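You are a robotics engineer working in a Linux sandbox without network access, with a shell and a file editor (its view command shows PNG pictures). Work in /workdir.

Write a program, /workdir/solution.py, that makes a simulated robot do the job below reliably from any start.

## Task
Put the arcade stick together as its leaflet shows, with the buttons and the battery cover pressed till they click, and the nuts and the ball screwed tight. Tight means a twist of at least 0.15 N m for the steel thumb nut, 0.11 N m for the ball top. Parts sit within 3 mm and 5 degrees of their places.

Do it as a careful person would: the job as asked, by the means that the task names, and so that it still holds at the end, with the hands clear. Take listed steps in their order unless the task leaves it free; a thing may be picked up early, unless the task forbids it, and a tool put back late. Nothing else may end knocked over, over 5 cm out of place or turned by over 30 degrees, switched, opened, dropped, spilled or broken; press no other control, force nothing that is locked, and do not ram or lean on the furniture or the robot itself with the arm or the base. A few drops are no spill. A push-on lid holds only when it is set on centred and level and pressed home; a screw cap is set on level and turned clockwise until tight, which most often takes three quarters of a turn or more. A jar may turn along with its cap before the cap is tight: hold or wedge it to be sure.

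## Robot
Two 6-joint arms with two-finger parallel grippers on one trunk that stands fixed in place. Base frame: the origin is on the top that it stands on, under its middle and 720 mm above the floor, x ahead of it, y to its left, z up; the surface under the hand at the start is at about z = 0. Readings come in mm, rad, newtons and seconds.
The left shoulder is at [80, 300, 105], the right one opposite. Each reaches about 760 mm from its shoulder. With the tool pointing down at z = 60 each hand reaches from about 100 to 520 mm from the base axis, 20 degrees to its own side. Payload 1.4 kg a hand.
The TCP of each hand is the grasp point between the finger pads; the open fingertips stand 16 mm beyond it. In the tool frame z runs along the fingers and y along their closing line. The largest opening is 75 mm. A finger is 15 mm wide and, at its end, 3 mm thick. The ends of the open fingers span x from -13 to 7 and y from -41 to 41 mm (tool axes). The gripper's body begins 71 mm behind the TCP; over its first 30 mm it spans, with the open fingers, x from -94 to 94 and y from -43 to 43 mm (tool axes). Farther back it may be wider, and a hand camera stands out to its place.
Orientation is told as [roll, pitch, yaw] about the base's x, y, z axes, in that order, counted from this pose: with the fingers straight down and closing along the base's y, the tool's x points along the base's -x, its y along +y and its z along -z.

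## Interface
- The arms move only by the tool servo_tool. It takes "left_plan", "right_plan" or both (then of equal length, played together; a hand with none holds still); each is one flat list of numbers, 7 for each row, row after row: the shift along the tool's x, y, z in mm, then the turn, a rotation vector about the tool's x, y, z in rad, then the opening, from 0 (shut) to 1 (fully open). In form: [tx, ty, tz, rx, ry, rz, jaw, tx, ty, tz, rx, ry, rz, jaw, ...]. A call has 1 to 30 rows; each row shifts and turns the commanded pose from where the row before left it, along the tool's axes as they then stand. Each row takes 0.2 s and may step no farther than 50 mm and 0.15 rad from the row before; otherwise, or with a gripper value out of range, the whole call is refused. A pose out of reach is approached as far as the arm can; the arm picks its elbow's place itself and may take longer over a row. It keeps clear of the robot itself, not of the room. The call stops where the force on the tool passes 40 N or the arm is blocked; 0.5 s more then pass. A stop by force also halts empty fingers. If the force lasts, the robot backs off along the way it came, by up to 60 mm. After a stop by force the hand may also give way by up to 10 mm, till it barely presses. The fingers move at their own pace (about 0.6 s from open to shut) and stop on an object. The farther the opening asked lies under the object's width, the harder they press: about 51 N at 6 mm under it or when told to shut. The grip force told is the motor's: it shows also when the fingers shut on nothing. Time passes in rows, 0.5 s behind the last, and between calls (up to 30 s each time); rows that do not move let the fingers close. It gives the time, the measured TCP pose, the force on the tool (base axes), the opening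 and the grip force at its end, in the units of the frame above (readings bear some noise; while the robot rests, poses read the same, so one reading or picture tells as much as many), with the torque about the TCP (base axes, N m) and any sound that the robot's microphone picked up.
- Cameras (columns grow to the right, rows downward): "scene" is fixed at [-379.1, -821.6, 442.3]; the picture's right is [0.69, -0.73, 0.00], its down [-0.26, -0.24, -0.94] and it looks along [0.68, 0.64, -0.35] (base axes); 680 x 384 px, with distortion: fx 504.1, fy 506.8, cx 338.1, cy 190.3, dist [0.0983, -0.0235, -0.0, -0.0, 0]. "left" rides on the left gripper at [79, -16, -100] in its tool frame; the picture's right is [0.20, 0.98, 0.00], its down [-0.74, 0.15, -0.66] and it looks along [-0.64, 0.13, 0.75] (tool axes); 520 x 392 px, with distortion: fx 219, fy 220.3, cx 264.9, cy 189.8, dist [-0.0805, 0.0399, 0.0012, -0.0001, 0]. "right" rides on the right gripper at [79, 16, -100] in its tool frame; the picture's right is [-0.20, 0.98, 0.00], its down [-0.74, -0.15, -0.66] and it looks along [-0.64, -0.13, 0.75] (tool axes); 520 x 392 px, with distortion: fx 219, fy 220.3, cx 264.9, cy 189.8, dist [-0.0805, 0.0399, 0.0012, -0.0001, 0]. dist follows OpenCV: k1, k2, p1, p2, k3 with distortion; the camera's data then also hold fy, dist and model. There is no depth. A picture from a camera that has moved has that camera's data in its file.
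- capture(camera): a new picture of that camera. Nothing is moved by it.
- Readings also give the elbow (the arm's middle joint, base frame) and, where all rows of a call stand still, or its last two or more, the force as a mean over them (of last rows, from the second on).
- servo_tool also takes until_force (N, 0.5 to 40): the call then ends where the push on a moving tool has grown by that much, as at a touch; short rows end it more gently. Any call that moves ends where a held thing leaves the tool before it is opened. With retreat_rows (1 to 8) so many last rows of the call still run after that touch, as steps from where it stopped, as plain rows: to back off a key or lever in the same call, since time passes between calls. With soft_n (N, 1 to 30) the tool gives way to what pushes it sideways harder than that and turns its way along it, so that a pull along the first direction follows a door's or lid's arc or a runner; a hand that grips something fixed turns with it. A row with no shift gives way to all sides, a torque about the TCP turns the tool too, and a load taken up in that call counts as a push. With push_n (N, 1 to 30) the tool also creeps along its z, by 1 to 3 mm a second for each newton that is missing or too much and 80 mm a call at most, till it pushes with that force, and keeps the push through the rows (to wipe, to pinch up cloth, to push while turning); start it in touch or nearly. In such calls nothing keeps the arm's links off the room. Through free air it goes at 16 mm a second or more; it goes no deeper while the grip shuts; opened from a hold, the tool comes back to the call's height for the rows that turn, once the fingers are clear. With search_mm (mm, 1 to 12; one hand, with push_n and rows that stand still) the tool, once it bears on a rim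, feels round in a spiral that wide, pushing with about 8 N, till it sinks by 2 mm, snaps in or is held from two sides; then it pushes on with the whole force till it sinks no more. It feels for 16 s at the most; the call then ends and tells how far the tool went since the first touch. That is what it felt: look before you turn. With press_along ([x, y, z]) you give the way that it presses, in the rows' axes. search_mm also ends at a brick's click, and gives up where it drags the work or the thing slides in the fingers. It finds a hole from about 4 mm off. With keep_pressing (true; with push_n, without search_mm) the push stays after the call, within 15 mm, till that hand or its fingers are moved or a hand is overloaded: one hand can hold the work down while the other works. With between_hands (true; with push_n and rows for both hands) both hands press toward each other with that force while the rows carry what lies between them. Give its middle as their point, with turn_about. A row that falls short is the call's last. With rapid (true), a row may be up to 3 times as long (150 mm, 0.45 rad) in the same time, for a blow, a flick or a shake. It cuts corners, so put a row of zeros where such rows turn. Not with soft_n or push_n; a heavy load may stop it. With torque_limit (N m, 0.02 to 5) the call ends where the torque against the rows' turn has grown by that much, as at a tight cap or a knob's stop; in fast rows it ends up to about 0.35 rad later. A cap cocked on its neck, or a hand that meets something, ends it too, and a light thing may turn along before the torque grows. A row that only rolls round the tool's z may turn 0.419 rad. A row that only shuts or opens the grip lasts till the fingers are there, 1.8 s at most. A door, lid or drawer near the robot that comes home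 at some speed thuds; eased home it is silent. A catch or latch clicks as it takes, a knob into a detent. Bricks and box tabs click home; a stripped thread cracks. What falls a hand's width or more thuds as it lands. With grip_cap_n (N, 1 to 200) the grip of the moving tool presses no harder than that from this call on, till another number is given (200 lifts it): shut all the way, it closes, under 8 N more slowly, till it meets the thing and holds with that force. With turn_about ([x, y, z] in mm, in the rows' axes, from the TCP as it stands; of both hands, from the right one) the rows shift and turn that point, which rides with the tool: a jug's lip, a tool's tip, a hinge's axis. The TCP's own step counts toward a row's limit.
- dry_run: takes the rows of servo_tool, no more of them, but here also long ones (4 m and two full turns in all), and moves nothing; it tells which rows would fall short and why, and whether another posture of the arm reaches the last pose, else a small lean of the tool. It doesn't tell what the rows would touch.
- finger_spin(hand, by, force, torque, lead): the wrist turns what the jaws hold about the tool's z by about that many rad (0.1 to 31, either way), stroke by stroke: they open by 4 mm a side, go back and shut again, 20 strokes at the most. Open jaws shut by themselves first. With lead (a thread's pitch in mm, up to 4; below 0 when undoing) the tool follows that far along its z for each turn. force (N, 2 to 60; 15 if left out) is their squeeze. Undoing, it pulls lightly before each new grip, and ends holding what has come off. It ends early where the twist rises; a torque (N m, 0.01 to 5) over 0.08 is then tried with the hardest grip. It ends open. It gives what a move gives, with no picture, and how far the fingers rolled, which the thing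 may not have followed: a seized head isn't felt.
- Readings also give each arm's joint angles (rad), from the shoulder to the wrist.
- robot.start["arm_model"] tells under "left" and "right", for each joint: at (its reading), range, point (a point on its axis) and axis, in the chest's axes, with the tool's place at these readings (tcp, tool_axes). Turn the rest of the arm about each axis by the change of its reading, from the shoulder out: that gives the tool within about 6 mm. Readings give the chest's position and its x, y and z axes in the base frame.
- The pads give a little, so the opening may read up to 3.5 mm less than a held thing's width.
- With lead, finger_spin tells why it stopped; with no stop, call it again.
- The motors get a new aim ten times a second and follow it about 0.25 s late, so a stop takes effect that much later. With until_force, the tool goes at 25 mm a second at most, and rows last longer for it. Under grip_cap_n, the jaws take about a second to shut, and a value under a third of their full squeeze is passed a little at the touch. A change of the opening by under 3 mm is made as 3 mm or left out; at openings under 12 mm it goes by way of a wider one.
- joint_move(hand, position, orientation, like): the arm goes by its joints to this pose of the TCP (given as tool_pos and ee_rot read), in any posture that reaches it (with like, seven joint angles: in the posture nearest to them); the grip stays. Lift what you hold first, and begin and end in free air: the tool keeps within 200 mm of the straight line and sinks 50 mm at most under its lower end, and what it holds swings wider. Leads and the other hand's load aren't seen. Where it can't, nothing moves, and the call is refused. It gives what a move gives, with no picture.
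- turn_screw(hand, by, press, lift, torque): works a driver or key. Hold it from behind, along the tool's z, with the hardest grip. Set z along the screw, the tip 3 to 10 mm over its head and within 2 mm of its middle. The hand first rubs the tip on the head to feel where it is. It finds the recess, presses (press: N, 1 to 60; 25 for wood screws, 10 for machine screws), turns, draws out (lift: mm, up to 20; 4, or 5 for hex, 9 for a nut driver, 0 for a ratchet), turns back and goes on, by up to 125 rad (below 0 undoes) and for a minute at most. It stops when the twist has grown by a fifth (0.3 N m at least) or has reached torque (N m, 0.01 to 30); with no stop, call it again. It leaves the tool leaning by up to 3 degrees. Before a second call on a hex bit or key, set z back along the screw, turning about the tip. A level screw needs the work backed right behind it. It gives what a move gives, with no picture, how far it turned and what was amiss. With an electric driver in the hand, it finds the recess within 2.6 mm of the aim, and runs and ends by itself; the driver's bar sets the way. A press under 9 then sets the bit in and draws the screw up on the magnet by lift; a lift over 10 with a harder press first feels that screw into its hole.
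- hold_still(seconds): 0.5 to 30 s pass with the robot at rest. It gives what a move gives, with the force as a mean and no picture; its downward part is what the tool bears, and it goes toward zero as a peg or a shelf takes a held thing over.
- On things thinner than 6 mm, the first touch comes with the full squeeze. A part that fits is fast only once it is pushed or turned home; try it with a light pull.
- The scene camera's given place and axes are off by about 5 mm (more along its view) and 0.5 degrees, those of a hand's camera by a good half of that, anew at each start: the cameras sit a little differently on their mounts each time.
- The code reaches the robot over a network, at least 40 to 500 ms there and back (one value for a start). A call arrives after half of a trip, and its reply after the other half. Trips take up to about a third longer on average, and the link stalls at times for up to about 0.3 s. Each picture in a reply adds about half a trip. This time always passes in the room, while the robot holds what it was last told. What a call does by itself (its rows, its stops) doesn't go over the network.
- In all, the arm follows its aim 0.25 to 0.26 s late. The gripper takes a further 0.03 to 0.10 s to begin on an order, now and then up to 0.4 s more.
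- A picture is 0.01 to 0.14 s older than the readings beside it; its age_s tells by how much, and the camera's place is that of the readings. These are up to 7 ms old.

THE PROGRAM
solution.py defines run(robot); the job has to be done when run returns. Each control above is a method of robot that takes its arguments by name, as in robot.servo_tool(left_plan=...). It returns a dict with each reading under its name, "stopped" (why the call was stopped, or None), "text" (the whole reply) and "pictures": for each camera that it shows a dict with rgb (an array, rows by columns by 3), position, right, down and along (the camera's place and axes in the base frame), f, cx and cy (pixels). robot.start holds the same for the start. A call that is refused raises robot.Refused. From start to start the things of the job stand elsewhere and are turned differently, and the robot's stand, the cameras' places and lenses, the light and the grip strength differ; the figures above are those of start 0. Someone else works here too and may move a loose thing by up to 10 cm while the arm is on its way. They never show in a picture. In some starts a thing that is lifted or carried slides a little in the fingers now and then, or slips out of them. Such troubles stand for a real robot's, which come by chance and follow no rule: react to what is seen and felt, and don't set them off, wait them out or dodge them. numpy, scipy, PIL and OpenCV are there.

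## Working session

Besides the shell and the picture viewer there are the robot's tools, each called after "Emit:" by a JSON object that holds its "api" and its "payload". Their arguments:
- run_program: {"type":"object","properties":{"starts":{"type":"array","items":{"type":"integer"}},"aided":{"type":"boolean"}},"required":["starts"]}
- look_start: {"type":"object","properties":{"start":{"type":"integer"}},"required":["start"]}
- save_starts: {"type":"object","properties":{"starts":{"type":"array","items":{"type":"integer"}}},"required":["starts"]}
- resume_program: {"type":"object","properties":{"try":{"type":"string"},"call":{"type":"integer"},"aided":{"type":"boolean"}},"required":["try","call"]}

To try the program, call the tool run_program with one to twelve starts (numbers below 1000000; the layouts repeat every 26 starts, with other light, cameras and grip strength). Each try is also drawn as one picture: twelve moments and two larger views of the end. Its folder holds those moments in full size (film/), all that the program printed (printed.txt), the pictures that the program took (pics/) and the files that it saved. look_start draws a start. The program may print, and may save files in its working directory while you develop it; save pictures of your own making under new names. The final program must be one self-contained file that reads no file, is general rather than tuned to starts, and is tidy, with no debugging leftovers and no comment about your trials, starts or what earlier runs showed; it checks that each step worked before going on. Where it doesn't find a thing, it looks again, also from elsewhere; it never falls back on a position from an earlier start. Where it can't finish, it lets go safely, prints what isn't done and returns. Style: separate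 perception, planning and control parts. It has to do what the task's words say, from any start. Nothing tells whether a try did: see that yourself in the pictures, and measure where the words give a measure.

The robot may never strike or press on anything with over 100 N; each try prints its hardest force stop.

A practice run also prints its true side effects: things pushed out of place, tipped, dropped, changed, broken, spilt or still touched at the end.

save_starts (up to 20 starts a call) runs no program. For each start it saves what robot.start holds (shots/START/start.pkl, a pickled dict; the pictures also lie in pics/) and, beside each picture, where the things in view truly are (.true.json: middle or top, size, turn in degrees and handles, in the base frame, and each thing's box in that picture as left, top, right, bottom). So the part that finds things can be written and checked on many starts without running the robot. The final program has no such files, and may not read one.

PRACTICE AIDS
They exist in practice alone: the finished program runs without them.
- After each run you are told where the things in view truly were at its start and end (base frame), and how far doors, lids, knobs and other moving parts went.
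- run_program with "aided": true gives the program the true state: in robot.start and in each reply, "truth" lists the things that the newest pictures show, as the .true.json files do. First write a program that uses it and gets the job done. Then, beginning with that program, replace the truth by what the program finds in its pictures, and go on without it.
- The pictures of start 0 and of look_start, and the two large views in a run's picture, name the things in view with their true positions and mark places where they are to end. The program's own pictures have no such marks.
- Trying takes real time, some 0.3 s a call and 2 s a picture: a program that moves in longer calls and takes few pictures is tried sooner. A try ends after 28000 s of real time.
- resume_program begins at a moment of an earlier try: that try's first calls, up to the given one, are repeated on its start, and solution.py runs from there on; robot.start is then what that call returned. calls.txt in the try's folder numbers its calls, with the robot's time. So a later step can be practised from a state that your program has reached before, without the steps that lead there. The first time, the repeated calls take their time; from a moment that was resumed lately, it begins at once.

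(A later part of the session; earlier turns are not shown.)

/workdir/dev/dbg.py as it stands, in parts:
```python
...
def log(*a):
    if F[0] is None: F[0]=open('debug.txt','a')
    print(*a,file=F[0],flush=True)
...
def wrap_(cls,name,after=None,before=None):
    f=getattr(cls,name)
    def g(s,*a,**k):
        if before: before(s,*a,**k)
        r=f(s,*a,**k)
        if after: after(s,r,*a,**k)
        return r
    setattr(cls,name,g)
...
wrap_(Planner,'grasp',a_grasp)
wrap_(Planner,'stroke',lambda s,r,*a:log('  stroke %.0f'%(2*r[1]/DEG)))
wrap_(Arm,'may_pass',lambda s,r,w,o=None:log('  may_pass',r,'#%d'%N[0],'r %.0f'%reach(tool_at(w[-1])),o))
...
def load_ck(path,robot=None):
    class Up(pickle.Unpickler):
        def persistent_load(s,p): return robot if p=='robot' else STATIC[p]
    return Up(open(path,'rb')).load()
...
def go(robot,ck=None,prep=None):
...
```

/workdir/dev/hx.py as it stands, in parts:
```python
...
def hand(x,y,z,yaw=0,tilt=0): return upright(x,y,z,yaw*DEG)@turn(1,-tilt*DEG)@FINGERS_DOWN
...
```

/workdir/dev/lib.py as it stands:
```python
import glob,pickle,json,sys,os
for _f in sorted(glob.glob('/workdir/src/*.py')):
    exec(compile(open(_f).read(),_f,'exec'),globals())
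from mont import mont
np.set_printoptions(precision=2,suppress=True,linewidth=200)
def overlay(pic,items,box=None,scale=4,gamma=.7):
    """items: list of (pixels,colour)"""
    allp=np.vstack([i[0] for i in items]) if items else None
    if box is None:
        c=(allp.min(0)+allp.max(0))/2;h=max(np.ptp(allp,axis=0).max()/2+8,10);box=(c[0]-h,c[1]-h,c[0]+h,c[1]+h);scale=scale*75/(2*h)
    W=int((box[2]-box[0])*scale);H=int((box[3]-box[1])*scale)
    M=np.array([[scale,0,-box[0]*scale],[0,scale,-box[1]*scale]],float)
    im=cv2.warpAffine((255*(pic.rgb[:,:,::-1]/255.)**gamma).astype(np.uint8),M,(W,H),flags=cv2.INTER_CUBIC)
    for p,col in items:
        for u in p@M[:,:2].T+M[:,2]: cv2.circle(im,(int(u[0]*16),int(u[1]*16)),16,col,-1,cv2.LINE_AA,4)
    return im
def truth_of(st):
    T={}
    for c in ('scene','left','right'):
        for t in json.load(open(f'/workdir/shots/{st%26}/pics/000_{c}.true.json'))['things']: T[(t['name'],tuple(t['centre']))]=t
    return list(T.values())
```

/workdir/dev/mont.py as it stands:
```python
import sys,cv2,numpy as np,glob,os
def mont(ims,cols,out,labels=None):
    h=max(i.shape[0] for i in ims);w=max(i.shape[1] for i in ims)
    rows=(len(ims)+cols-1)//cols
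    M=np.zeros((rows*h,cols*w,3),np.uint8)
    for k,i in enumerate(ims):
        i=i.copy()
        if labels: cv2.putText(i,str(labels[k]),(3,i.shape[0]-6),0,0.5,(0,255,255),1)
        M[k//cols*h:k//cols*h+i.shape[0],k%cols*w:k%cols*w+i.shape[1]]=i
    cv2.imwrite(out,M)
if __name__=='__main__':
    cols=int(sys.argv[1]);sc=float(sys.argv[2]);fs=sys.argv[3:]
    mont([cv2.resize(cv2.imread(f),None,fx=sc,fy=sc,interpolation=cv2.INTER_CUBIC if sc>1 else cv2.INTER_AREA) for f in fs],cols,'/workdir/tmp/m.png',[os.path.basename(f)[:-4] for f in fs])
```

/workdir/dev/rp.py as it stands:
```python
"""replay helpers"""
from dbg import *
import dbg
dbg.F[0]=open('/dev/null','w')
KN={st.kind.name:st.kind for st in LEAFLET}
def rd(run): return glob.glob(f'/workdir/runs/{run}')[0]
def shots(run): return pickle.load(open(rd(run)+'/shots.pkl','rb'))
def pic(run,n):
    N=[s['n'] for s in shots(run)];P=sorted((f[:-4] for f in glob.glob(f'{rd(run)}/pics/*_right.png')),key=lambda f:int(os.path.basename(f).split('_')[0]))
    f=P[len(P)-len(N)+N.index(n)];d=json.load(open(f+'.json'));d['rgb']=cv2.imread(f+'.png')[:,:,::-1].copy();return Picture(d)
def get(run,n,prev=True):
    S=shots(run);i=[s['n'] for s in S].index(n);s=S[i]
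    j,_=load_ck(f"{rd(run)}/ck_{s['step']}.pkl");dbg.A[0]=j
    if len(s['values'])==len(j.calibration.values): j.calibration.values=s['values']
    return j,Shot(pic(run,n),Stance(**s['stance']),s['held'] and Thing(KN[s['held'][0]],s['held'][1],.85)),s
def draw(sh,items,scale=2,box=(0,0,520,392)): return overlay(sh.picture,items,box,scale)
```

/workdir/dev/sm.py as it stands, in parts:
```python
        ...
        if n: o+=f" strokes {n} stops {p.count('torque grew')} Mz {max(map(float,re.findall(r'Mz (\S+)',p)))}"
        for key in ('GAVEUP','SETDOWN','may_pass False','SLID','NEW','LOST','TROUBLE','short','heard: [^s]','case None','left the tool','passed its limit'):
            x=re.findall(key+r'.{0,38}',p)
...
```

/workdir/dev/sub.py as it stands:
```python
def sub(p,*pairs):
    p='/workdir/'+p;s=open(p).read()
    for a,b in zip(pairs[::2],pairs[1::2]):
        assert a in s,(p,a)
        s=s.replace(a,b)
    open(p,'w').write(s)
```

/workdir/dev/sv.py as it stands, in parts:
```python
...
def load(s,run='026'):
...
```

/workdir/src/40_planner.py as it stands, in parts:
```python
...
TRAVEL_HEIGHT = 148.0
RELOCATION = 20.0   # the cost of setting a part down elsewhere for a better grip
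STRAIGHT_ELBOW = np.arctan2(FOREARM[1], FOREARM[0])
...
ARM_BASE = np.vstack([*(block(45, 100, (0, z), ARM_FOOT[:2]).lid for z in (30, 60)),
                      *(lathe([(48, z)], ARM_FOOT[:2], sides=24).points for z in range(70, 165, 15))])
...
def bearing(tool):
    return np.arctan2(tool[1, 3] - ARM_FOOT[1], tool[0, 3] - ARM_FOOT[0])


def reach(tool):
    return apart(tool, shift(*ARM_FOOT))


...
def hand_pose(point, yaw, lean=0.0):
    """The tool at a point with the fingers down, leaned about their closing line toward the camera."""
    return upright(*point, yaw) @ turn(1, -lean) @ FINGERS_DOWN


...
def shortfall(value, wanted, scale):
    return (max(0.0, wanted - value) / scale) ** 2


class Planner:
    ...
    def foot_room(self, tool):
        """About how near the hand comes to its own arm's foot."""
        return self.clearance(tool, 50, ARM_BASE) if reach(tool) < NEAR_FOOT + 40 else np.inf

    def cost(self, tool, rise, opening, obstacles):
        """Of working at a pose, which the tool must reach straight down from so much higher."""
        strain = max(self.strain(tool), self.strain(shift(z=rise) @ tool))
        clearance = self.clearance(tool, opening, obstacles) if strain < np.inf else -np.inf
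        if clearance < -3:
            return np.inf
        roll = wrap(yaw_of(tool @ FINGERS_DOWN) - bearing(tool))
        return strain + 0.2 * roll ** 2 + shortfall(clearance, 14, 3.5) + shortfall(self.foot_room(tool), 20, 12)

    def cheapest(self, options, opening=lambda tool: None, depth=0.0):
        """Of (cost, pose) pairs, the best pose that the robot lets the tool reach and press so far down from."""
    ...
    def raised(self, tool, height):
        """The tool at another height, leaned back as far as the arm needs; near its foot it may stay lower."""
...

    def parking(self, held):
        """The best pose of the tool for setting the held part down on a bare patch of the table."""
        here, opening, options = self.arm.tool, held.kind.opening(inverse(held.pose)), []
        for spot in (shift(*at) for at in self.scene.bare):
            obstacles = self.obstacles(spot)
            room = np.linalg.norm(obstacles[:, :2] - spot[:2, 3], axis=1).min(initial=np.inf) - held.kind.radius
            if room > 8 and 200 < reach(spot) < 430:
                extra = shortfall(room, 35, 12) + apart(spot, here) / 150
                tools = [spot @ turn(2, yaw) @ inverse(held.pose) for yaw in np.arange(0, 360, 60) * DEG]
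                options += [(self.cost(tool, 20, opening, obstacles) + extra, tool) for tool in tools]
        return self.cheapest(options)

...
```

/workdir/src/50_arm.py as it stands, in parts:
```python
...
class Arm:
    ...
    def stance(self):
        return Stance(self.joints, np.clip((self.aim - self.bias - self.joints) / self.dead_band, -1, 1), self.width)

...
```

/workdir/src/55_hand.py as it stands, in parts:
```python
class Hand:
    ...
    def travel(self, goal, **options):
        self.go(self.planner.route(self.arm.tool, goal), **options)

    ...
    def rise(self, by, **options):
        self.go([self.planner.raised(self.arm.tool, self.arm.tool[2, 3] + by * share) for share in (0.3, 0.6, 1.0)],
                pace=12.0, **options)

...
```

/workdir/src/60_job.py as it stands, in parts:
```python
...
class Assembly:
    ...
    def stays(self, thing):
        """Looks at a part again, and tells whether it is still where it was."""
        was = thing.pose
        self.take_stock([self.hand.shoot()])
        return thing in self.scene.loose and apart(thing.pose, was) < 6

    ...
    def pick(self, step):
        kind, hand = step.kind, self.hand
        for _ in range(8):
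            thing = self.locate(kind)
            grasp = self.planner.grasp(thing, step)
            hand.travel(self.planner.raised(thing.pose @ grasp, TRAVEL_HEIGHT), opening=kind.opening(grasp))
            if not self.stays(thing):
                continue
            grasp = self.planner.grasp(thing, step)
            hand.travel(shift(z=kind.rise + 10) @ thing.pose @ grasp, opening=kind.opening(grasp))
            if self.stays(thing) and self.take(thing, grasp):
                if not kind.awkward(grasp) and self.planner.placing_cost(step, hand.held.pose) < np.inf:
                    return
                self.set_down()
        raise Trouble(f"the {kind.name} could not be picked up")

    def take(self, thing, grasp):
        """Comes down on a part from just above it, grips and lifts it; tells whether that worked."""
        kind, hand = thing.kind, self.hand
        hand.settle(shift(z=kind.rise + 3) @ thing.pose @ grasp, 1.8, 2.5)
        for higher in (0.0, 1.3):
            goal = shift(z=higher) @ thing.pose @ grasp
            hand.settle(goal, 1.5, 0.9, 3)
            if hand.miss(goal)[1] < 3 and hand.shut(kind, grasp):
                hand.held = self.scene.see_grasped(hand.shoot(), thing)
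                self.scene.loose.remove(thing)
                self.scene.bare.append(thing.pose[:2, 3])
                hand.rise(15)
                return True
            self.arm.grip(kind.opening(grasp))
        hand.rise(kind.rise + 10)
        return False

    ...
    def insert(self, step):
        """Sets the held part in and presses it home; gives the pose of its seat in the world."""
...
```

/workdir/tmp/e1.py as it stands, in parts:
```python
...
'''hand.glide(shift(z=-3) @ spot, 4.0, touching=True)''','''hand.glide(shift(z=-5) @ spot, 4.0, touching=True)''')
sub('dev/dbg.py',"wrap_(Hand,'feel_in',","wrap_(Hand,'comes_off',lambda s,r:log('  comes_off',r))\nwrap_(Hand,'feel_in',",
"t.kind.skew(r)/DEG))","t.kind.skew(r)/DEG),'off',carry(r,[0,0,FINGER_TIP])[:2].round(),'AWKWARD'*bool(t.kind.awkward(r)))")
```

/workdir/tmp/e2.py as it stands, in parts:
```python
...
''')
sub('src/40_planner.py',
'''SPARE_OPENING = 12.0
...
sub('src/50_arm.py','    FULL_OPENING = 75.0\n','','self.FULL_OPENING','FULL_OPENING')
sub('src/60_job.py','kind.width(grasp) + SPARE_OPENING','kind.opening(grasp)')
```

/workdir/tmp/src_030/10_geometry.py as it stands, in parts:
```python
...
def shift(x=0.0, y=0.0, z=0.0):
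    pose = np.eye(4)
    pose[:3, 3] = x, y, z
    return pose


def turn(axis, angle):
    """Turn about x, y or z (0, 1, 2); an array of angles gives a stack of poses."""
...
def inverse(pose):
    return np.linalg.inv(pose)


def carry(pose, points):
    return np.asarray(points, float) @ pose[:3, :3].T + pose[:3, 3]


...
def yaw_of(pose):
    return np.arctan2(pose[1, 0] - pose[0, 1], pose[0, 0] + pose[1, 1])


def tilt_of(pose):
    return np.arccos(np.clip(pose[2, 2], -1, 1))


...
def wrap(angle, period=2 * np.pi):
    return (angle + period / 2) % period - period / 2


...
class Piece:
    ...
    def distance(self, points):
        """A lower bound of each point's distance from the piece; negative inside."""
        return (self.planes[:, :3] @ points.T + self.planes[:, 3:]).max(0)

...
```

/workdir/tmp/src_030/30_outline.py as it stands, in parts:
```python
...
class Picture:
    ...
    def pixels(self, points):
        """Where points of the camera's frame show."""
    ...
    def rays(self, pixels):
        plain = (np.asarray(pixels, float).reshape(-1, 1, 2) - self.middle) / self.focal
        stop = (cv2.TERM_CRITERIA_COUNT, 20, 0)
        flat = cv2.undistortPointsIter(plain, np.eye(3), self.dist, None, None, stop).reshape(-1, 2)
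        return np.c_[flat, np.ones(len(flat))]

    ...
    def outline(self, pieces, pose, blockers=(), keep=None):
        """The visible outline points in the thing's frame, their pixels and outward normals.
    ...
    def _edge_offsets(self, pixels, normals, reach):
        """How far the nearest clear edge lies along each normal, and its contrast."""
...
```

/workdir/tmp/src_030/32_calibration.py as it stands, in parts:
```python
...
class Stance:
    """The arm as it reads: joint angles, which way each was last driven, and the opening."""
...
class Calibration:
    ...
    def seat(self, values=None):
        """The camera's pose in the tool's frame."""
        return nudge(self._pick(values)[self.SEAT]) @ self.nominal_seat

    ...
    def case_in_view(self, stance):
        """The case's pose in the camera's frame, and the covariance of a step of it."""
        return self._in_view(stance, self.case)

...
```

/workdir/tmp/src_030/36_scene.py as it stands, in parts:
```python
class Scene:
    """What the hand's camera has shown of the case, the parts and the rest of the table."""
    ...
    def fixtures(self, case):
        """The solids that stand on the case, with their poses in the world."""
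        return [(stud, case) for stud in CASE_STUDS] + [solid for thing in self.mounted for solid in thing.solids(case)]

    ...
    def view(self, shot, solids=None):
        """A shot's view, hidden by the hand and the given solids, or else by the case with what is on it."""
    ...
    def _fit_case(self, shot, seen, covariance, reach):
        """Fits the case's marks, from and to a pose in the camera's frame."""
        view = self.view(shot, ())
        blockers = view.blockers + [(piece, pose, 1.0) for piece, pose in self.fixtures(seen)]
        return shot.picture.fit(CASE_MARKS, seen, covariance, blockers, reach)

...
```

```bash
cd /workdir; grep -h 'grasp at' runs/03[02]_*/debug.txt | grep -o 'foot -\?[0-9]\+' | sort -k2 -n | uniq -c | head -8; cat > tmp/e3.py <<'E'
import sys;sys.path.insert(0,'dev')
from sub import sub
sub('src/40_planner.py',
'''        if clearance < -3:
            return np.inf
        roll = wrap(yaw_of(tool @ FINGERS_DOWN) - bearing(tool))
        return strain + 0.2 * roll ** 2 + shortfall(clearance, 14, 3.5) + shortfall(self.foot_room(tool), 20, 12)
''','''        room = self.foot_room(tool) if clearance > -3 else -np.inf
        if room < -10:
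            return np.inf
        roll = wrap(yaw_of(tool @ FINGERS_DOWN) - bearing(tool))
        return strain + 0.2 * roll ** 2 + shortfall(clearance, 14, 3.5) + shortfall(room, 20, 12)
''',
'''    def parking(self, held):''','''    def drag(self, thing):
        """How shut fingertips, pressed on its top, slide a part into the open: the tool's first pose, and its shift."""
        obstacles = self.obstacles(thing.pose, thing)
        around = np.vstack([obstacles, ARM_BASE]) * [1, 1, 0] + [0, 0, 1]

        def merit(way):
            poses = [shift(*share * way) @ thing.pose for share in np.linspace(0, 1, 7)]
            rooms = [min(piece.distance(carry(inverse(pose), around)).min() for piece in thing.kind.solids)
                     for pose in poses]
            return 4 * min(*rooms, 8) + min(rooms[-1], 40) - abs(reach(poses[-1]) - 300) / 2
        way = max((DRAG * turn(2, angle)[:2, 0] for angle in np.arange(0, 360, 7.5) * DEG), key=merit)
        top = carry(thing.pose, [0, 0, thing.kind.height])
        tools = [hand_pose(top, yaw, lean) @ shift(z=-FINGER_TIP)
                 for yaw, lean in product(np.arange(0, 360, 10) * DEG, np.arange(-16, 33, 8) * DEG)]
        return self.cheapest([(sum(self.cost(shift(*share * way) @ tool, 15, 0, obstacles) for share in (0, 0.5, 1))
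                               + (tilt_of(tool @ FINGERS_DOWN) / 0.15) ** 2, tool) for tool in tools], lambda _: 0), way

    def parking(self, held):''',
'''RELOCATION = 20.0 ''','''DRAG = 70.0
RELOCATION = 20.0 ''')
sub('src/60_job.py',
'''            grasp = self.planner.grasp(thing, step)
            hand.travel(self.planner.raised(thing.pose''','''            try:
                grasp = self.planner.grasp(thing, step)
            except Trouble:
                self.slide_out(thing)
                continue
            hand.travel(self.planner.raised(thing.pose''',
'''    def take(self, thing, grasp):''','''    def slide_out(self, thing):
        """Slides a part that the fingers cannot get round to where they can."""
        start, way = self.planner.drag(thing)
        self.hand.travel(shift(z=15) @ start, opening=0)
        if self.stays(thing):
            self.hand.go([shift(*share * way, -6) @ start for share in np.linspace(0, 1, 8)], pace=5.0, touching=True)
            thing.pose = shift(*way) @ thing.pose
            self.hand.rise(30)

    def take(self, thing, grasp):''')
sub('dev/dbg.py',"wrap_(Planner,'stroke',","wrap_(Planner,'drag',lambda s,r,t:log('  DRAG',t.pose[:2,3].round(),r[1],'roll %.0f tilt %.0f'%(wrap(yaw_of(r[0]@FINGERS_DOWN)-bearing(r[0]))/DEG,tilt_of(r[0]@FINGERS_DOWN)/DEG)))\nwrap_(Planner,'stroke',")
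sub('dev/sm.py',"'SETDOWN',","'DRAG','comes_off False','SETDOWN',")
E
python tmp/e3.py; cat > solution.py <<'E'
import sys
sys.path.insert(0,'/workdir/dev')
import dbg
dbg.LAST[0]=1
def run(robot): dbg.go(robot,'/workdir/runs/032_start1/ck_1.pkl')
E
cat > tmp/v3.py <<'E'
import sys;sys.path.insert(0,'/workdir/dev')
from rp import *
for run,k,kind in (('032_start1',1,COVER),('032_start2',1,COVER),('032_start12',0,BATTERY),('030_start14',1,COVER),('030_start13',1,COVER)):
    j,_=load_ck(f"{rd(run)}/ck_{k}.pkl");dbg.A[0]=None
    pl=j.planner;O=[];j.arm.may_pass=lambda *a:True
    t=[t for t in j.scene.loose if t.kind is kind][0]
    t0=time.time();T,w=pl.drag(t);print(run,'%.1f s'%(time.time()-t0),t.pose[:2,3],w,'roll %.0f tilt %.0f'%(wrap(yaw_of(T@FINGERS_DOWN)-bearing(T))/DEG,tilt_of(T@FINGERS_DOWN)/DEG),pl.foot_room(T),pl.foot_room(shift(*w)@T))
E
OMP_NUM_THREADS=1 python tmp/v3.py
```

```text
      1 foot -4
      1 foot -1
      1 foot 1
      2 foot 2
      1 foot 4
      2 foot 5
      4 foot 6
      1 foot 12
032_start1 0.9 s [ 152.49 -288.05] [ 0. 70.] roll -47 tilt 0 9.666901130409258 13.081288502719941
032_start2 0.8 s [ 129.22 -238.54] [18.12 67.61] roll -42 tilt 0 5.462389876619085 33.681165466645794
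032_start12 0.6 s [ 130.18 -369.27] [  9.14 -69.4 ] roll 64 tilt 8 9.131593715862014 16.37797255985657
030_start14 0.9 s [ 124.44 -386.17] [ 26.79 -64.67] roll 53 tilt 0 6.1747672900288535 37.3
030_start13 1.0 s [ 185.33 -278.4 ] [-9.14 69.4 ] roll -40 tilt 0 25.370896614399186 31.686766274069385
```

Emit:
{"api": "resume_program", "payload": {"try": "032_start1", "call": 73, "aided": true}}

```text
start 1: the program ran to its end; ended at 251 s after 162 calls; force stops 0; side effects: none; picture: runs/034_start1/film.png
truly, at the start (base frame, mm): arcade stick case middle [298.0, -205.0, 32.0], turned -92.0 degrees; joystick unit middle [438.0, -155.0, 38.0], turned 0.0 degrees; shaft sleeve middle [325.0, -33.0, 17.0], turned -103.0 degrees; dust washer middle [144.0, -14.0, 6.0], turned -67.0 degrees; battery pack middle [116.0, -416.0, 17.0], turned -75.0 degrees; battery cover middle [164.0, -283.0, 7.0], turned -82.0 degrees; white arcade button middle [197.0, -517.0, 14.0], turned -61.0 degrees; white arcade button middle [337.0, -528.0, 14.0], turned -105.0 degrees; red arcade button middle [285.0, -394.0, 14.0], turned -76.0 degrees; yellow arcade button middle [337.0, -447.0, 14.0], turned -88.0 degrees; green arcade button middle [352.0, -382.0, 14.0], turned -90.0 degrees; blue arcade button middle [222.0, -437.0, 14.0], turned -116.0 degrees; orange arcade button middle [430.0, -356.0, 14.0], turned -60.0 degrees; purple arcade button middle [389.0, -436.0, 14.0], turned -93.0 degrees; steel thumb nut middle [303.0, 33.0, 5.0], turned -127.0 degrees; steel thumb nut middle [425.0, 43.0, 5.0], turned -82.0 degrees
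truly, at the end (base frame, mm): arcade stick case middle [298.0, -205.0, 32.0], turned -92.0 degrees; joystick unit middle [438.0, -155.0, 38.0], turned 0.0 degrees; shaft sleeve middle [325.0, -33.0, 17.0], turned -103.0 degrees; dust washer middle [144.0, -14.0, 6.0], turned -67.0 degrees; battery cover middle [358.0, -193.0, 53.0], turned -91.0 degrees; white arcade button middle [197.0, -517.0, 14.0], turned -61.0 degrees; white arcade button middle [337.0, -528.0, 14.0], turned -105.0 degrees; red arcade button middle [285.0, -394.0, 14.0], turned -76.0 degrees; yellow arcade button middle [337.0, -447.0, 14.0], turned -88.0 degrees; green arcade button middle [352.0, -382.0, 14.0], turned -90.0 degrees; blue arcade button middle [222.0, -437.0, 14.0], turned -116.0 degrees; orange arcade button middle [430.0, -356.0, 14.0], turned -60.0 degrees; purple arcade button middle [389.0, -436.0, 14.0], turned -93.0 degrees; steel thumb nut middle [303.0, 33.0, 5.0], turned -127.0 degrees; steel thumb nut middle [425.0, 43.0, 5.0], turned -82.0 degrees; ball top middle [412.0, -24.0, 16.0], turned -93.0 degrees
The arcade stick is put together.
clock 250.5 calls 235
```

```bash
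cd /workdir; grep -v 'may_pass False' runs/034_start1/debug.txt | grep -v "n1 tcp \[ 3" | cut -c1-170 | head -90
```

```text
=== 1 battery cover t 110.5
CHECKPOINT ck_1 call 73
  TROUBLE the hand finds no way to a place
  may_pass True #154 r 104 0
  DRAG [ 152. -288.] [ 0. 70.] roll -47 tilt 0
    #155 t156 n29 tcp [ 153.4 -288.5   42.9] y-40 F [-1.6 -0.5  1.7] Mz -0.03 w 0.0 g 0.0  
  shot #156
  stock 15 / 15 battery cover d [-1.4  0.6];
    #157 t163 n26 tcp [ 153.5 -224.1   26.4] y-40 F [-0.3 -3.2  6.3] Mz 0.0 w 0.0 g 0.1  
    #158 t164 n4 tcp [ 153.1 -225.6   56.8] y-40 F [ 0.2 -0.5 -2.4] Mz 0.0 w 0.0 g 0.1  
    #159 t166 n1 tcp [ 153.7 -225.5   57.2] y-40 F [ 0.8  0.6 -1.9] Mz -0.03 w 73.4 g 0.1  
  may_pass True #160 r 131 73.4
  grasp at [ 151. -217.] roll -35 lean 16 clear 14 strain 0.0 r 121 foot 10 skew 0 off [ 0. -1.] 
    #161 t171 n18 tcp [ 149.2 -217.6  150.1] y8 F [0.  0.5 1. ] Mz -0.03 w 73.4 g 0.1  
  shot #162
  stock 15 / 15 battery cover d [0. 0.];
  may_pass True #163 r 131 73.4
  grasp at [ 151. -217.] roll -35 lean 16 clear 14 strain 0.0 r 121 foot 10 skew 0 off [ 0. -1.] 
    #164 t174 n6 tcp [ 148.  -218.8   37.1] y8 F [0.4 1.1 1.7] Mz 0.02 w 73.4 g 0.1  
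  shot #165
  stock 15 / 15 NEW battery cover [ 152. -231.] 0.67; LOST battery cover;
  may_pass True #166 r 123 73.4
  grasp at [ 152. -231.] roll -30 lean 16 clear 14 strain 0.0 r 112 foot 1 skew 0 off [-0. -1.] 
    #167 t178 n6 tcp [ 151.5 -233.3  147.7] y7 F [-0.4 -0.5  1.2] Mz -0.01 w 73.4 g 0.0  
  shot #168
  stock 15 / 15 battery cover d [ 1.1 -0. ];
  may_pass True #169 r 123 73.4
  grasp at [ 153. -231.] roll -28 lean 16 clear 11 strain 0.0 r 113 foot -2 skew 0 off [ 0. -1.] 
    #170 t181 n6 tcp [ 150.1 -234.8   39.4] y9 F [-0.9  0.2  1.6] Mz -0.01 w 73.4 g 0.1  
  shot #171
  stock 13 / 15 LOST red button; LOST blue button; battery cover d [-1.2 -0.7];
    #172 t182 n2 tcp [ 149.5 -233.1   31. ] y8 F [0.4 0.1 1. ] Mz 0.05 w 73.4 g 0.0  
  settled 0.8 -0.5
    #173 t183 n2 tcp [ 149.  -233.1   18.3] y7 F [ 0.1 -0.9  0.7] Mz 0.02 w 73.4 g 0.0  
  settled 0.8 0.7
    #174 t185 n1 tcp [ 149.2 -232.8   17.6] y7 F [ 0.3 -1.3  2.4] Mz -0.01 w 61.7 g 35.0 {'grip_cap_n': 40.0} 
  shot #175
  grasped [ 3.45 -0.44 17.44] axis [-15.7  -0.1] 0.58
    #176 t186 n3 tcp [ 150.1 -231.5   32.3] y7 F [-0.1 -0.1 -0.5] Mz -0.01 w 61.7 g 34.8  
    #177 t189 n12 tcp [ 342.8 -196.   147.6] y-2 F [-1.1 -0.5 -1. ] Mz 0.0 w 61.7 g 34.6 part [-2.9 -1.5 83.9]  
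  shot #178
  case [-0.15  0.21 -0.42 -0.    0.03 -0.04] places 1
  held same
    #179 t192 n5 tcp [ 345.9 -199.    81.6] y-2 F [0.  0.8 1.1] Mz -0.04 w 61.7 g 34.6 part [ 0.   1.8 17.9]  
  shot #180
  case [ 0.73 -0.23 -0.51  0.03  0.02 -0.13] places 1
  held same
    #182 t194 n2 tcp [ 343.8 -201.6   74. ] y-2 F [ 2.3 -0.5  0.8] Mz 0.11 w 61.7 g 35.2 part [ 2.6 -0.4 10.3]  
  settled 1.0 -0.5
    #186 t198 n3 tcp [ 344.9 -200.2   71.5] y-2 F [-0.1 -0.4  8.3] Mz 0.03 w 61.7 g 35.4 part [1.1 0.7 7.8]  
  feel_in False
  shot #188
  case [-0.28 -0.07 -0.11  0.    0.04  0.04] places 1
  held same
  settled 0.7 0.1
    #192 t204 n4 tcp [ 344.5 -199.2   71.6] y-1 F [ 0.2 -1.9  9.1] Mz 0.02 w 61.7 g 35.2 part [0.2 0.3 7.9]  
  feel_in False
  shot #194
  case [-0.72 -0.25 -0.04  0.    0.04  0.08] places 1
  held SLID [ 4.5  -0.38 17.51] axis [-14.8   0.7] 0.88
  settled 0.6 -0.6
    #199 t210 n3 tcp [ 347.1 -200.5   71.9] y-2 F [0.  0.3 6.5] Mz -0.03 w 61.7 g 35.3 part [1.1 1.8 7.8]  
    #200 t211 n4 tcp [ 347.2 -200.3   71.9] y-2 F [0.8 0.4 4.7] Mz -0.01 w 61.7 g 34.7 part [0.9 1.9 7.9]  
  feel_in False
  shot #202
  case [-0.01 -0.09 -0.05 -0.    0.03 -0.05] places 1
  held SLID [ 3.47 -0.39 15.26] axis [-15.7   1.3] 0.75
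  settled 0.1 1.3
    #204 t215 n4 tcp [ 345.7 -199.    72.4] y-3 F [-1.  -0.7  6.9] Mz -0.06 w 61.7 g 35.2 part [-0.5  1.  10.8]  
  feel_in False
  shot #206
  case [-0.23 -0.26 -0.2   0.02  0.01 -0.02] places 1
  held same
    #207 t218 n2 tcp [ 346.7 -200.    76.3] y-2 F [1.8 0.5 1.5] Mz -0.04 w 61.7 g 35.4 part [ 0.5  2.  14.7]  
  settled 0.6 0.3
    #210 t221 n4 tcp [ 345.3 -200.3   72.2] y-2 F [-0.4 -0.2  9.6] Mz 0.01 w 61.7 g 34.8 part [ 1.   0.7 10.5]  
  feel_in False
  shot #212
  case [ 0.4   0.23  0.02  0.    0.04 -0.17] places 1
  held SLID [ 4.04 -0.34 16.88] axis [-18.3   1.5] 0.85
    #216 t226 n2 tcp [ 344.7 -198.5   77.4] y-3 F [1.3 1.  0.5] Mz -0.02 w 61.7 g 35.0 part [-1.1  0.7 14.1]  
  settled 1.2 0.1
    #218 t228 n4 tcp [ 344.2 -198.9   72.9] y-3 F [-0.1  0.1  8.7] Mz -0.02 w 61.7 g 34.6 part [-0.7  0.2  9.6]  
  feel_in False
  shot #220
  case [-0.71 -0.54 -0.2   0.02 -0.03  0.24] places 1
  held same
  settled 0.7 -0.4
    #223 t233 n3 tcp [ 343.9 -197.8   72.7] y-2 F [-0.3 -1.1  9. ] Mz -0.02 w 61.7 g 34.7 part [-1.6 -0.2  9.4]  
  feel_in False
```

```bash
cd /workdir; cat > tmp/v4.py <<'E'
import sys;sys.path.insert(0,'/workdir/dev')
from rp import *
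ims=[]
for run in sys.argv[1:]:
    S=shots(run);I=[i for i,s in enumerate(S) if s['step']==1 and s['held']]
    i0=I[0]
    for i in (i0-2,i0-1,i0+1):
        s=S[i];j,sh,_=get(run,s['n']);cal=j.calibration
        tool=cal.tool(sh.stance.joints,sh.stance.drive)
        if i==i0-2:
            s2=S[i0-1];pose=cal.tool(Stance(**s2['stance']).joints,Stance(**s2['stance']).drive)@S[i0]['held'][1]
        else: pose=tool@S[i0]['held'][1]
        v=j.scene.view(sh,());blk=[b for b in v.blockers if b[0] not in COVER.pieces]
        pts,px,n=sh.picture.outline(COVER.pieces,v.back@pose,blk)
        c=(px.min(0)+px.max(0))/2;box=(c[0]-75,c[1]-55,c[0]+75,c[1]+55)
        ims.append(overlay(sh.picture,[(px[::2],(0,255,0))],box,4))
cv2.imwrite('/workdir/tmp/o.png',np.vstack([np.hstack(ims[k:k+3]) for k in range(0,len(ims),3)]))
E
OMP_NUM_THREADS=1 python tmp/v4.py 034_start1 032_start24 032_start3
```

```text
Traceback (most recent call last):
  File "/workdir/tmp/v4.py", line 17, in <module>
    cv2.imwrite('/workdir/tmp/o.png',np.vstack([np.hstack(ims[k:k+3]) for k in range(0,len(ims),3)]))
                                     ~~~~~~~~~^^^^^^^^^^^^^^^^^^^^^^^^^^^^^^^^^^^^^^^^^^^^^^^^^^^^^^
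ValueError: all the input array dimensions except for the concatenation axis must match exactly, but along dimension 1, the array at index 0 has size 1800 and the array at index 2 has size 1799
```

View /workdir/tmp/o.png

```text
The path /workdir/tmp/o.png does not exist. Please provide a valid path.
```

```bash
cd /workdir; sed -i 's/c=(px.min(0)+px.max(0))\/2;/c=np.round((px.min(0)+px.max(0))\/2);/' tmp/v4.py; OMP_NUM_THREADS=1 python tmp/v4.py 034_start1 032_start24 032_start3
```

```text
(no output)
```

View /workdir/tmp/o.png

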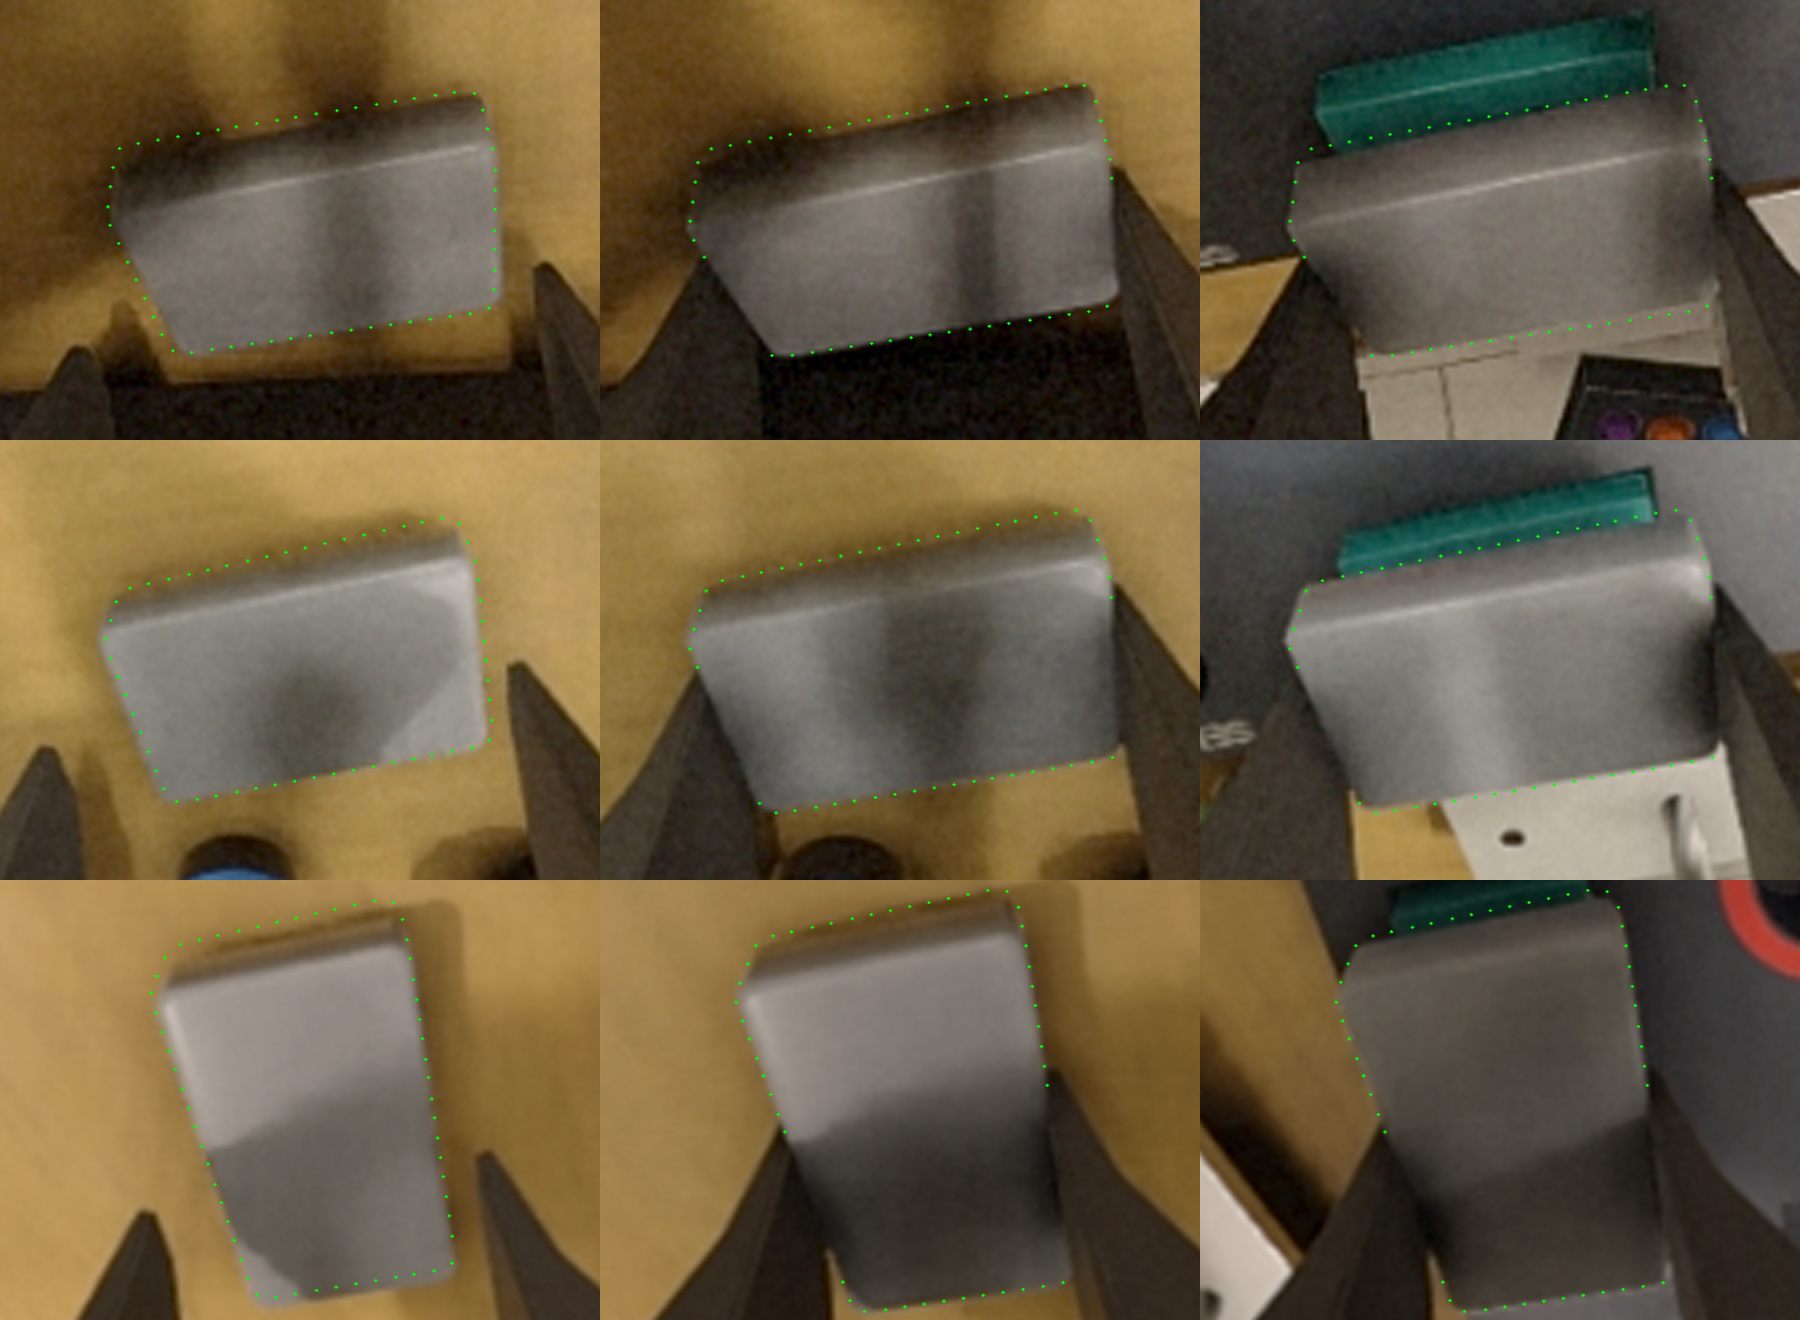

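```bash
cd /workdir; cat > dev/t24.py <<'E'
"""residuals of a kind's outline by 3-D normal, in held / table / mounted pictures"""
from rp import *
kind=LEAFLET[int(sys.argv[1])].kind;K=int(sys.argv[1]);step=LEAFLET[K]
groups=[]
def rows(sh,seen,blk):
    pts,px,n=sh.picture.outline(kind.pieces,seen,blk)
    if len(pts)<20: return None
    off,con=sh.picture._edge_offsets(px,n,3.0)
    a=sh.picture.rays(px);b=sh.picture.rays(px+n[:,::-1]*[1,-1]);m=np.cross(a,b);m/=np.linalg.norm(m,axis=1)[:,None]
    N=m@seen[:3,:3];N*=np.sign(((pts-[0,0,kind.height/2])*N).sum(1))[:,None]
    k=((sh.picture.pixels(carry(seen,pts+.1*N))-px)*n).sum(1)*10
    return np.c_[pts,N,off/k,np.abs(k),con]
for run in sys.argv[2:]:
    S=shots(run);I=[i for i,s in enumerate(S) if s['step']==K and s['held']]
    if not I: continue
    i0=I[0];H=S[i0]['held'][1]
    for mode,idx in (('table',[i0-1]),('held',[i0,i0+1])):
        R=[]
        for i in idx:
            if i>=len(S): continue
            j,sh,_=get(run,S[i]['n']);v=j.scene.view(sh,());blk=[b for b in v.blockers if b[0] not in kind.pieces]
            R.append(rows(sh,inverse(j.calibration.seat())@H,blk))
        groups.append((run,mode,np.vstack(R)))
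    R=[]
    for s in S:
        if K<s['step']<14 and s['held']:
            j,sh,_=get(run,s['n']);exp,cov=j.calibration.case_in_view(sh.stance);f=j.scene._fit_case(sh,exp,cov+Scene.CASE_SHIFT,8.)
            if f.support<.75: continue
            seen=f.pose@shift(*step.place,step.seat)
            if np.linalg.norm(seen[:3,3])>230: continue
            v=j.scene.view(sh,());blk=v.blockers+[(p,q,1.2) for p,q in j.scene.fixtures(f.pose) if p not in kind.pieces]
            r=rows(sh,seen,blk)
            if r is not None: R.append(r)
    if R: groups.append((run,'mounted',np.vstack(R)))
pickle.dump(groups,open(f'/workdir/tmp/shape{K}.pkl','wb'))
E
OMP_NUM_THREADS=1 python dev/t24.py 1 030_start{4,8,13,14} 032_start{3,10,12,16,18,24} 034_start1
cat > tmp/v5.py <<'E'
import sys;sys.path.insert(0,'/workdir/dev')
from lib import *
G=pickle.load(open('/workdir/tmp/shape1.pkl','rb'))
for run,mode,R in G:
    R=R[R[:,8]>6];N=R[:,3:6];o=f'{run:12s} {mode:8s}'
    for name,m in (('top+x',(N[:,0]>.5)&(R[:,2]>13.9)),('top-x',(N[:,0]<-.5)&(R[:,2]>13.9)),('top+y',(N[:,1]>.5)&(R[:,2]>13.9)),('top-y',(N[:,1]<-.5)&(R[:,2]>13.9)),('botx',(abs(N[:,0])>.5)&(R[:,2]<.1)),('boty',(abs(N[:,1])>.5)&(R[:,2]<.1)),('vert',(R[:,2]>.1)&(R[:,2]<13.9))):
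        o+=' %s %5.2f(%.1f)'%(name,np.median(R[m,6]),np.median(N[m,2])) if m.sum()>5 else ' '*(len(name)+11)
    print(o)
E
OMP_NUM_THREADS=1 python tmp/v5.py; grep -h -A12 '=== 1 ' runs/03[02]_*/debug.txt >/dev/null; for r in runs/03[024]_*; do sed -n '/^=== 1 /,/^=== 2 /p' $r/debug.txt | grep grip_cap | grep -o 'w [0-9.]* g [0-9.]*' | tr '\n' ';'; done
```

```text
030_start4   table                    top-x -0.28(0.7) top+y -0.10(0.3) top-y -0.12(0.0) botx  1.13(-0.4)                vert  0.37(-0.0)
030_start4   held                     top-x -0.50(0.7) top+y -0.18(0.3) top-y  0.09(0.0) botx -0.01(-0.4)                vert  0.56(-0.0)
030_start4   mounted  top+x  0.12(0.2) top-x -0.26(0.5) top+y -0.62(0.7)                 botx  0.44(-0.1) boty -0.57(-0.4) vert  0.53(0.0)
030_start8   table                    top-x -0.27(0.7) top+y -0.25(0.3) top-y -0.08(0.0) botx -0.30(-0.4)                vert  0.22(-0.0)
030_start8   held                     top-x -1.73(0.7) top+y -1.29(0.3) top-y  0.09(0.0) botx  1.34(-0.4) boty  0.80(-0.2) vert  0.28(-0.0)
030_start8   mounted  top+x  0.45(0.0) top-x -0.16(0.5) top+y -0.46(0.7)                 botx -1.22(-0.1) boty -0.77(-0.4) vert  0.56(0.0)
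030_start13  table    top+x  0.01(0.7)                 top+y  0.11(0.1) top-y  0.13(0.3)                               vert  0.02(0.0)
030_start13  held     top+x  0.16(0.7)                 top+y  0.06(0.1) top-y -0.16(0.3) botx -1.25(-0.4) boty -0.79(-0.2) vert -0.00(-0.0)
030_start13  mounted  top+x -0.04(0.4) top-x -0.07(0.5) top+y -0.48(0.6)                 botx  0.28(-0.1) boty -0.27(-0.3) vert  0.64(0.0)
030_start14  table                    top-x  0.30(0.5) top+y  0.08(0.3) top-y  0.06(0.0) botx  0.12(-0.1)                              
030_start14  held                     top-x -0.93(0.5) top+y -0.47(0.3) top-y  0.17(0.0) botx  0.67(-0.1)                vert  0.70(-0.0)
030_start14  mounted                  top-x -0.19(0.5) top+y -0.42(0.6)                 botx -0.72(-0.2) boty -0.26(-0.4) vert  0.50(0.0)
032_start3   table                    top-x  0.15(0.7) top+y -0.13(0.3) top-y -0.15(0.0) botx  0.14(-0.3)                vert -0.38(0.0)
032_start3   held                     top-x -0.00(0.7) top+y -0.09(0.3) top-y -0.09(0.0) botx -1.08(-0.3)                vert -0.13(-0.0)
032_start10  table                    top-x -0.18(0.7) top+y -0.07(0.3) top-y -0.09(0.0) botx -0.63(-0.4)                vert  0.21(0.0)
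032_start10  held                     top-x -1.68(0.7) top+y -1.00(0.3) top-y -0.01(0.0) botx  0.69(-0.4) boty  0.47(-0.2) vert  0.11(-0.0)
032_start12  table                    top-x -0.46(0.7) top+y -0.03(0.3)                 botx -0.11(-0.4) boty -0.04(-0.0)               
032_start12  held                     top-x -0.59(0.7) top+y -0.22(0.3)                 botx -0.05(-0.4) boty  0.19(-0.0) vert  0.75(-0.0)
032_start16  table                    top-x -0.66(0.7) top+y -0.04(0.3) top-y  0.03(0.0) botx -0.15(-0.4)                vert  0.47(-0.0)
032_start16  held                     top-x -1.76(0.7) top+y -0.92(0.3) top-y  0.29(0.0) botx  1.43(-0.4) boty  0.81(-0.2) vert  0.43(-0.0)
032_start18  table                    top-x -0.20(0.7) top+y -0.05(0.3) top-y -0.03(0.0) botx -0.23(-0.4)                vert  0.29(-0.0)
032_start18  held                     top-x -0.39(0.7) top+y  0.03(0.3) top-y  0.12(0.0) botx -0.08(-0.4) boty -0.01(-0.2) vert  0.57(-0.0)
032_start24  table                    top-x  0.02(0.4)                 top-y -0.25(0.7)                boty -0.67(-0.5) vert  0.45(-0.0)
032_start24  held     top+x  0.25(0.1) top-x  0.12(0.4)                 top-y -0.34(0.7)                boty -0.59(-0.5) vert  0.58(-0.0)
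034_start1   table                                                    top-y -0.51(0.8)                boty -0.57(-0.7) vert  0.03(0.0)
034_start1   held     top+x -0.03(0.2) top-x -0.03(0.5)                 top-y -0.40(0.8)                boty -0.90(-0.7) vert  0.18(0.0)
w 38.0 g 34.4;w 38.1 g 32.6;w 37.9 g 32.7;w 37.8 g 38.7;w 38.0 g 36.1;w 38.0 g 34.0;w 38.0 g 34.2;w 37.8 g 35.2;w 67.4 g 35.1;w 37.8 g 35.7;w 61.9 g 36.2;w 37.8 g 33.6;w 61.7 g 35.0;
```

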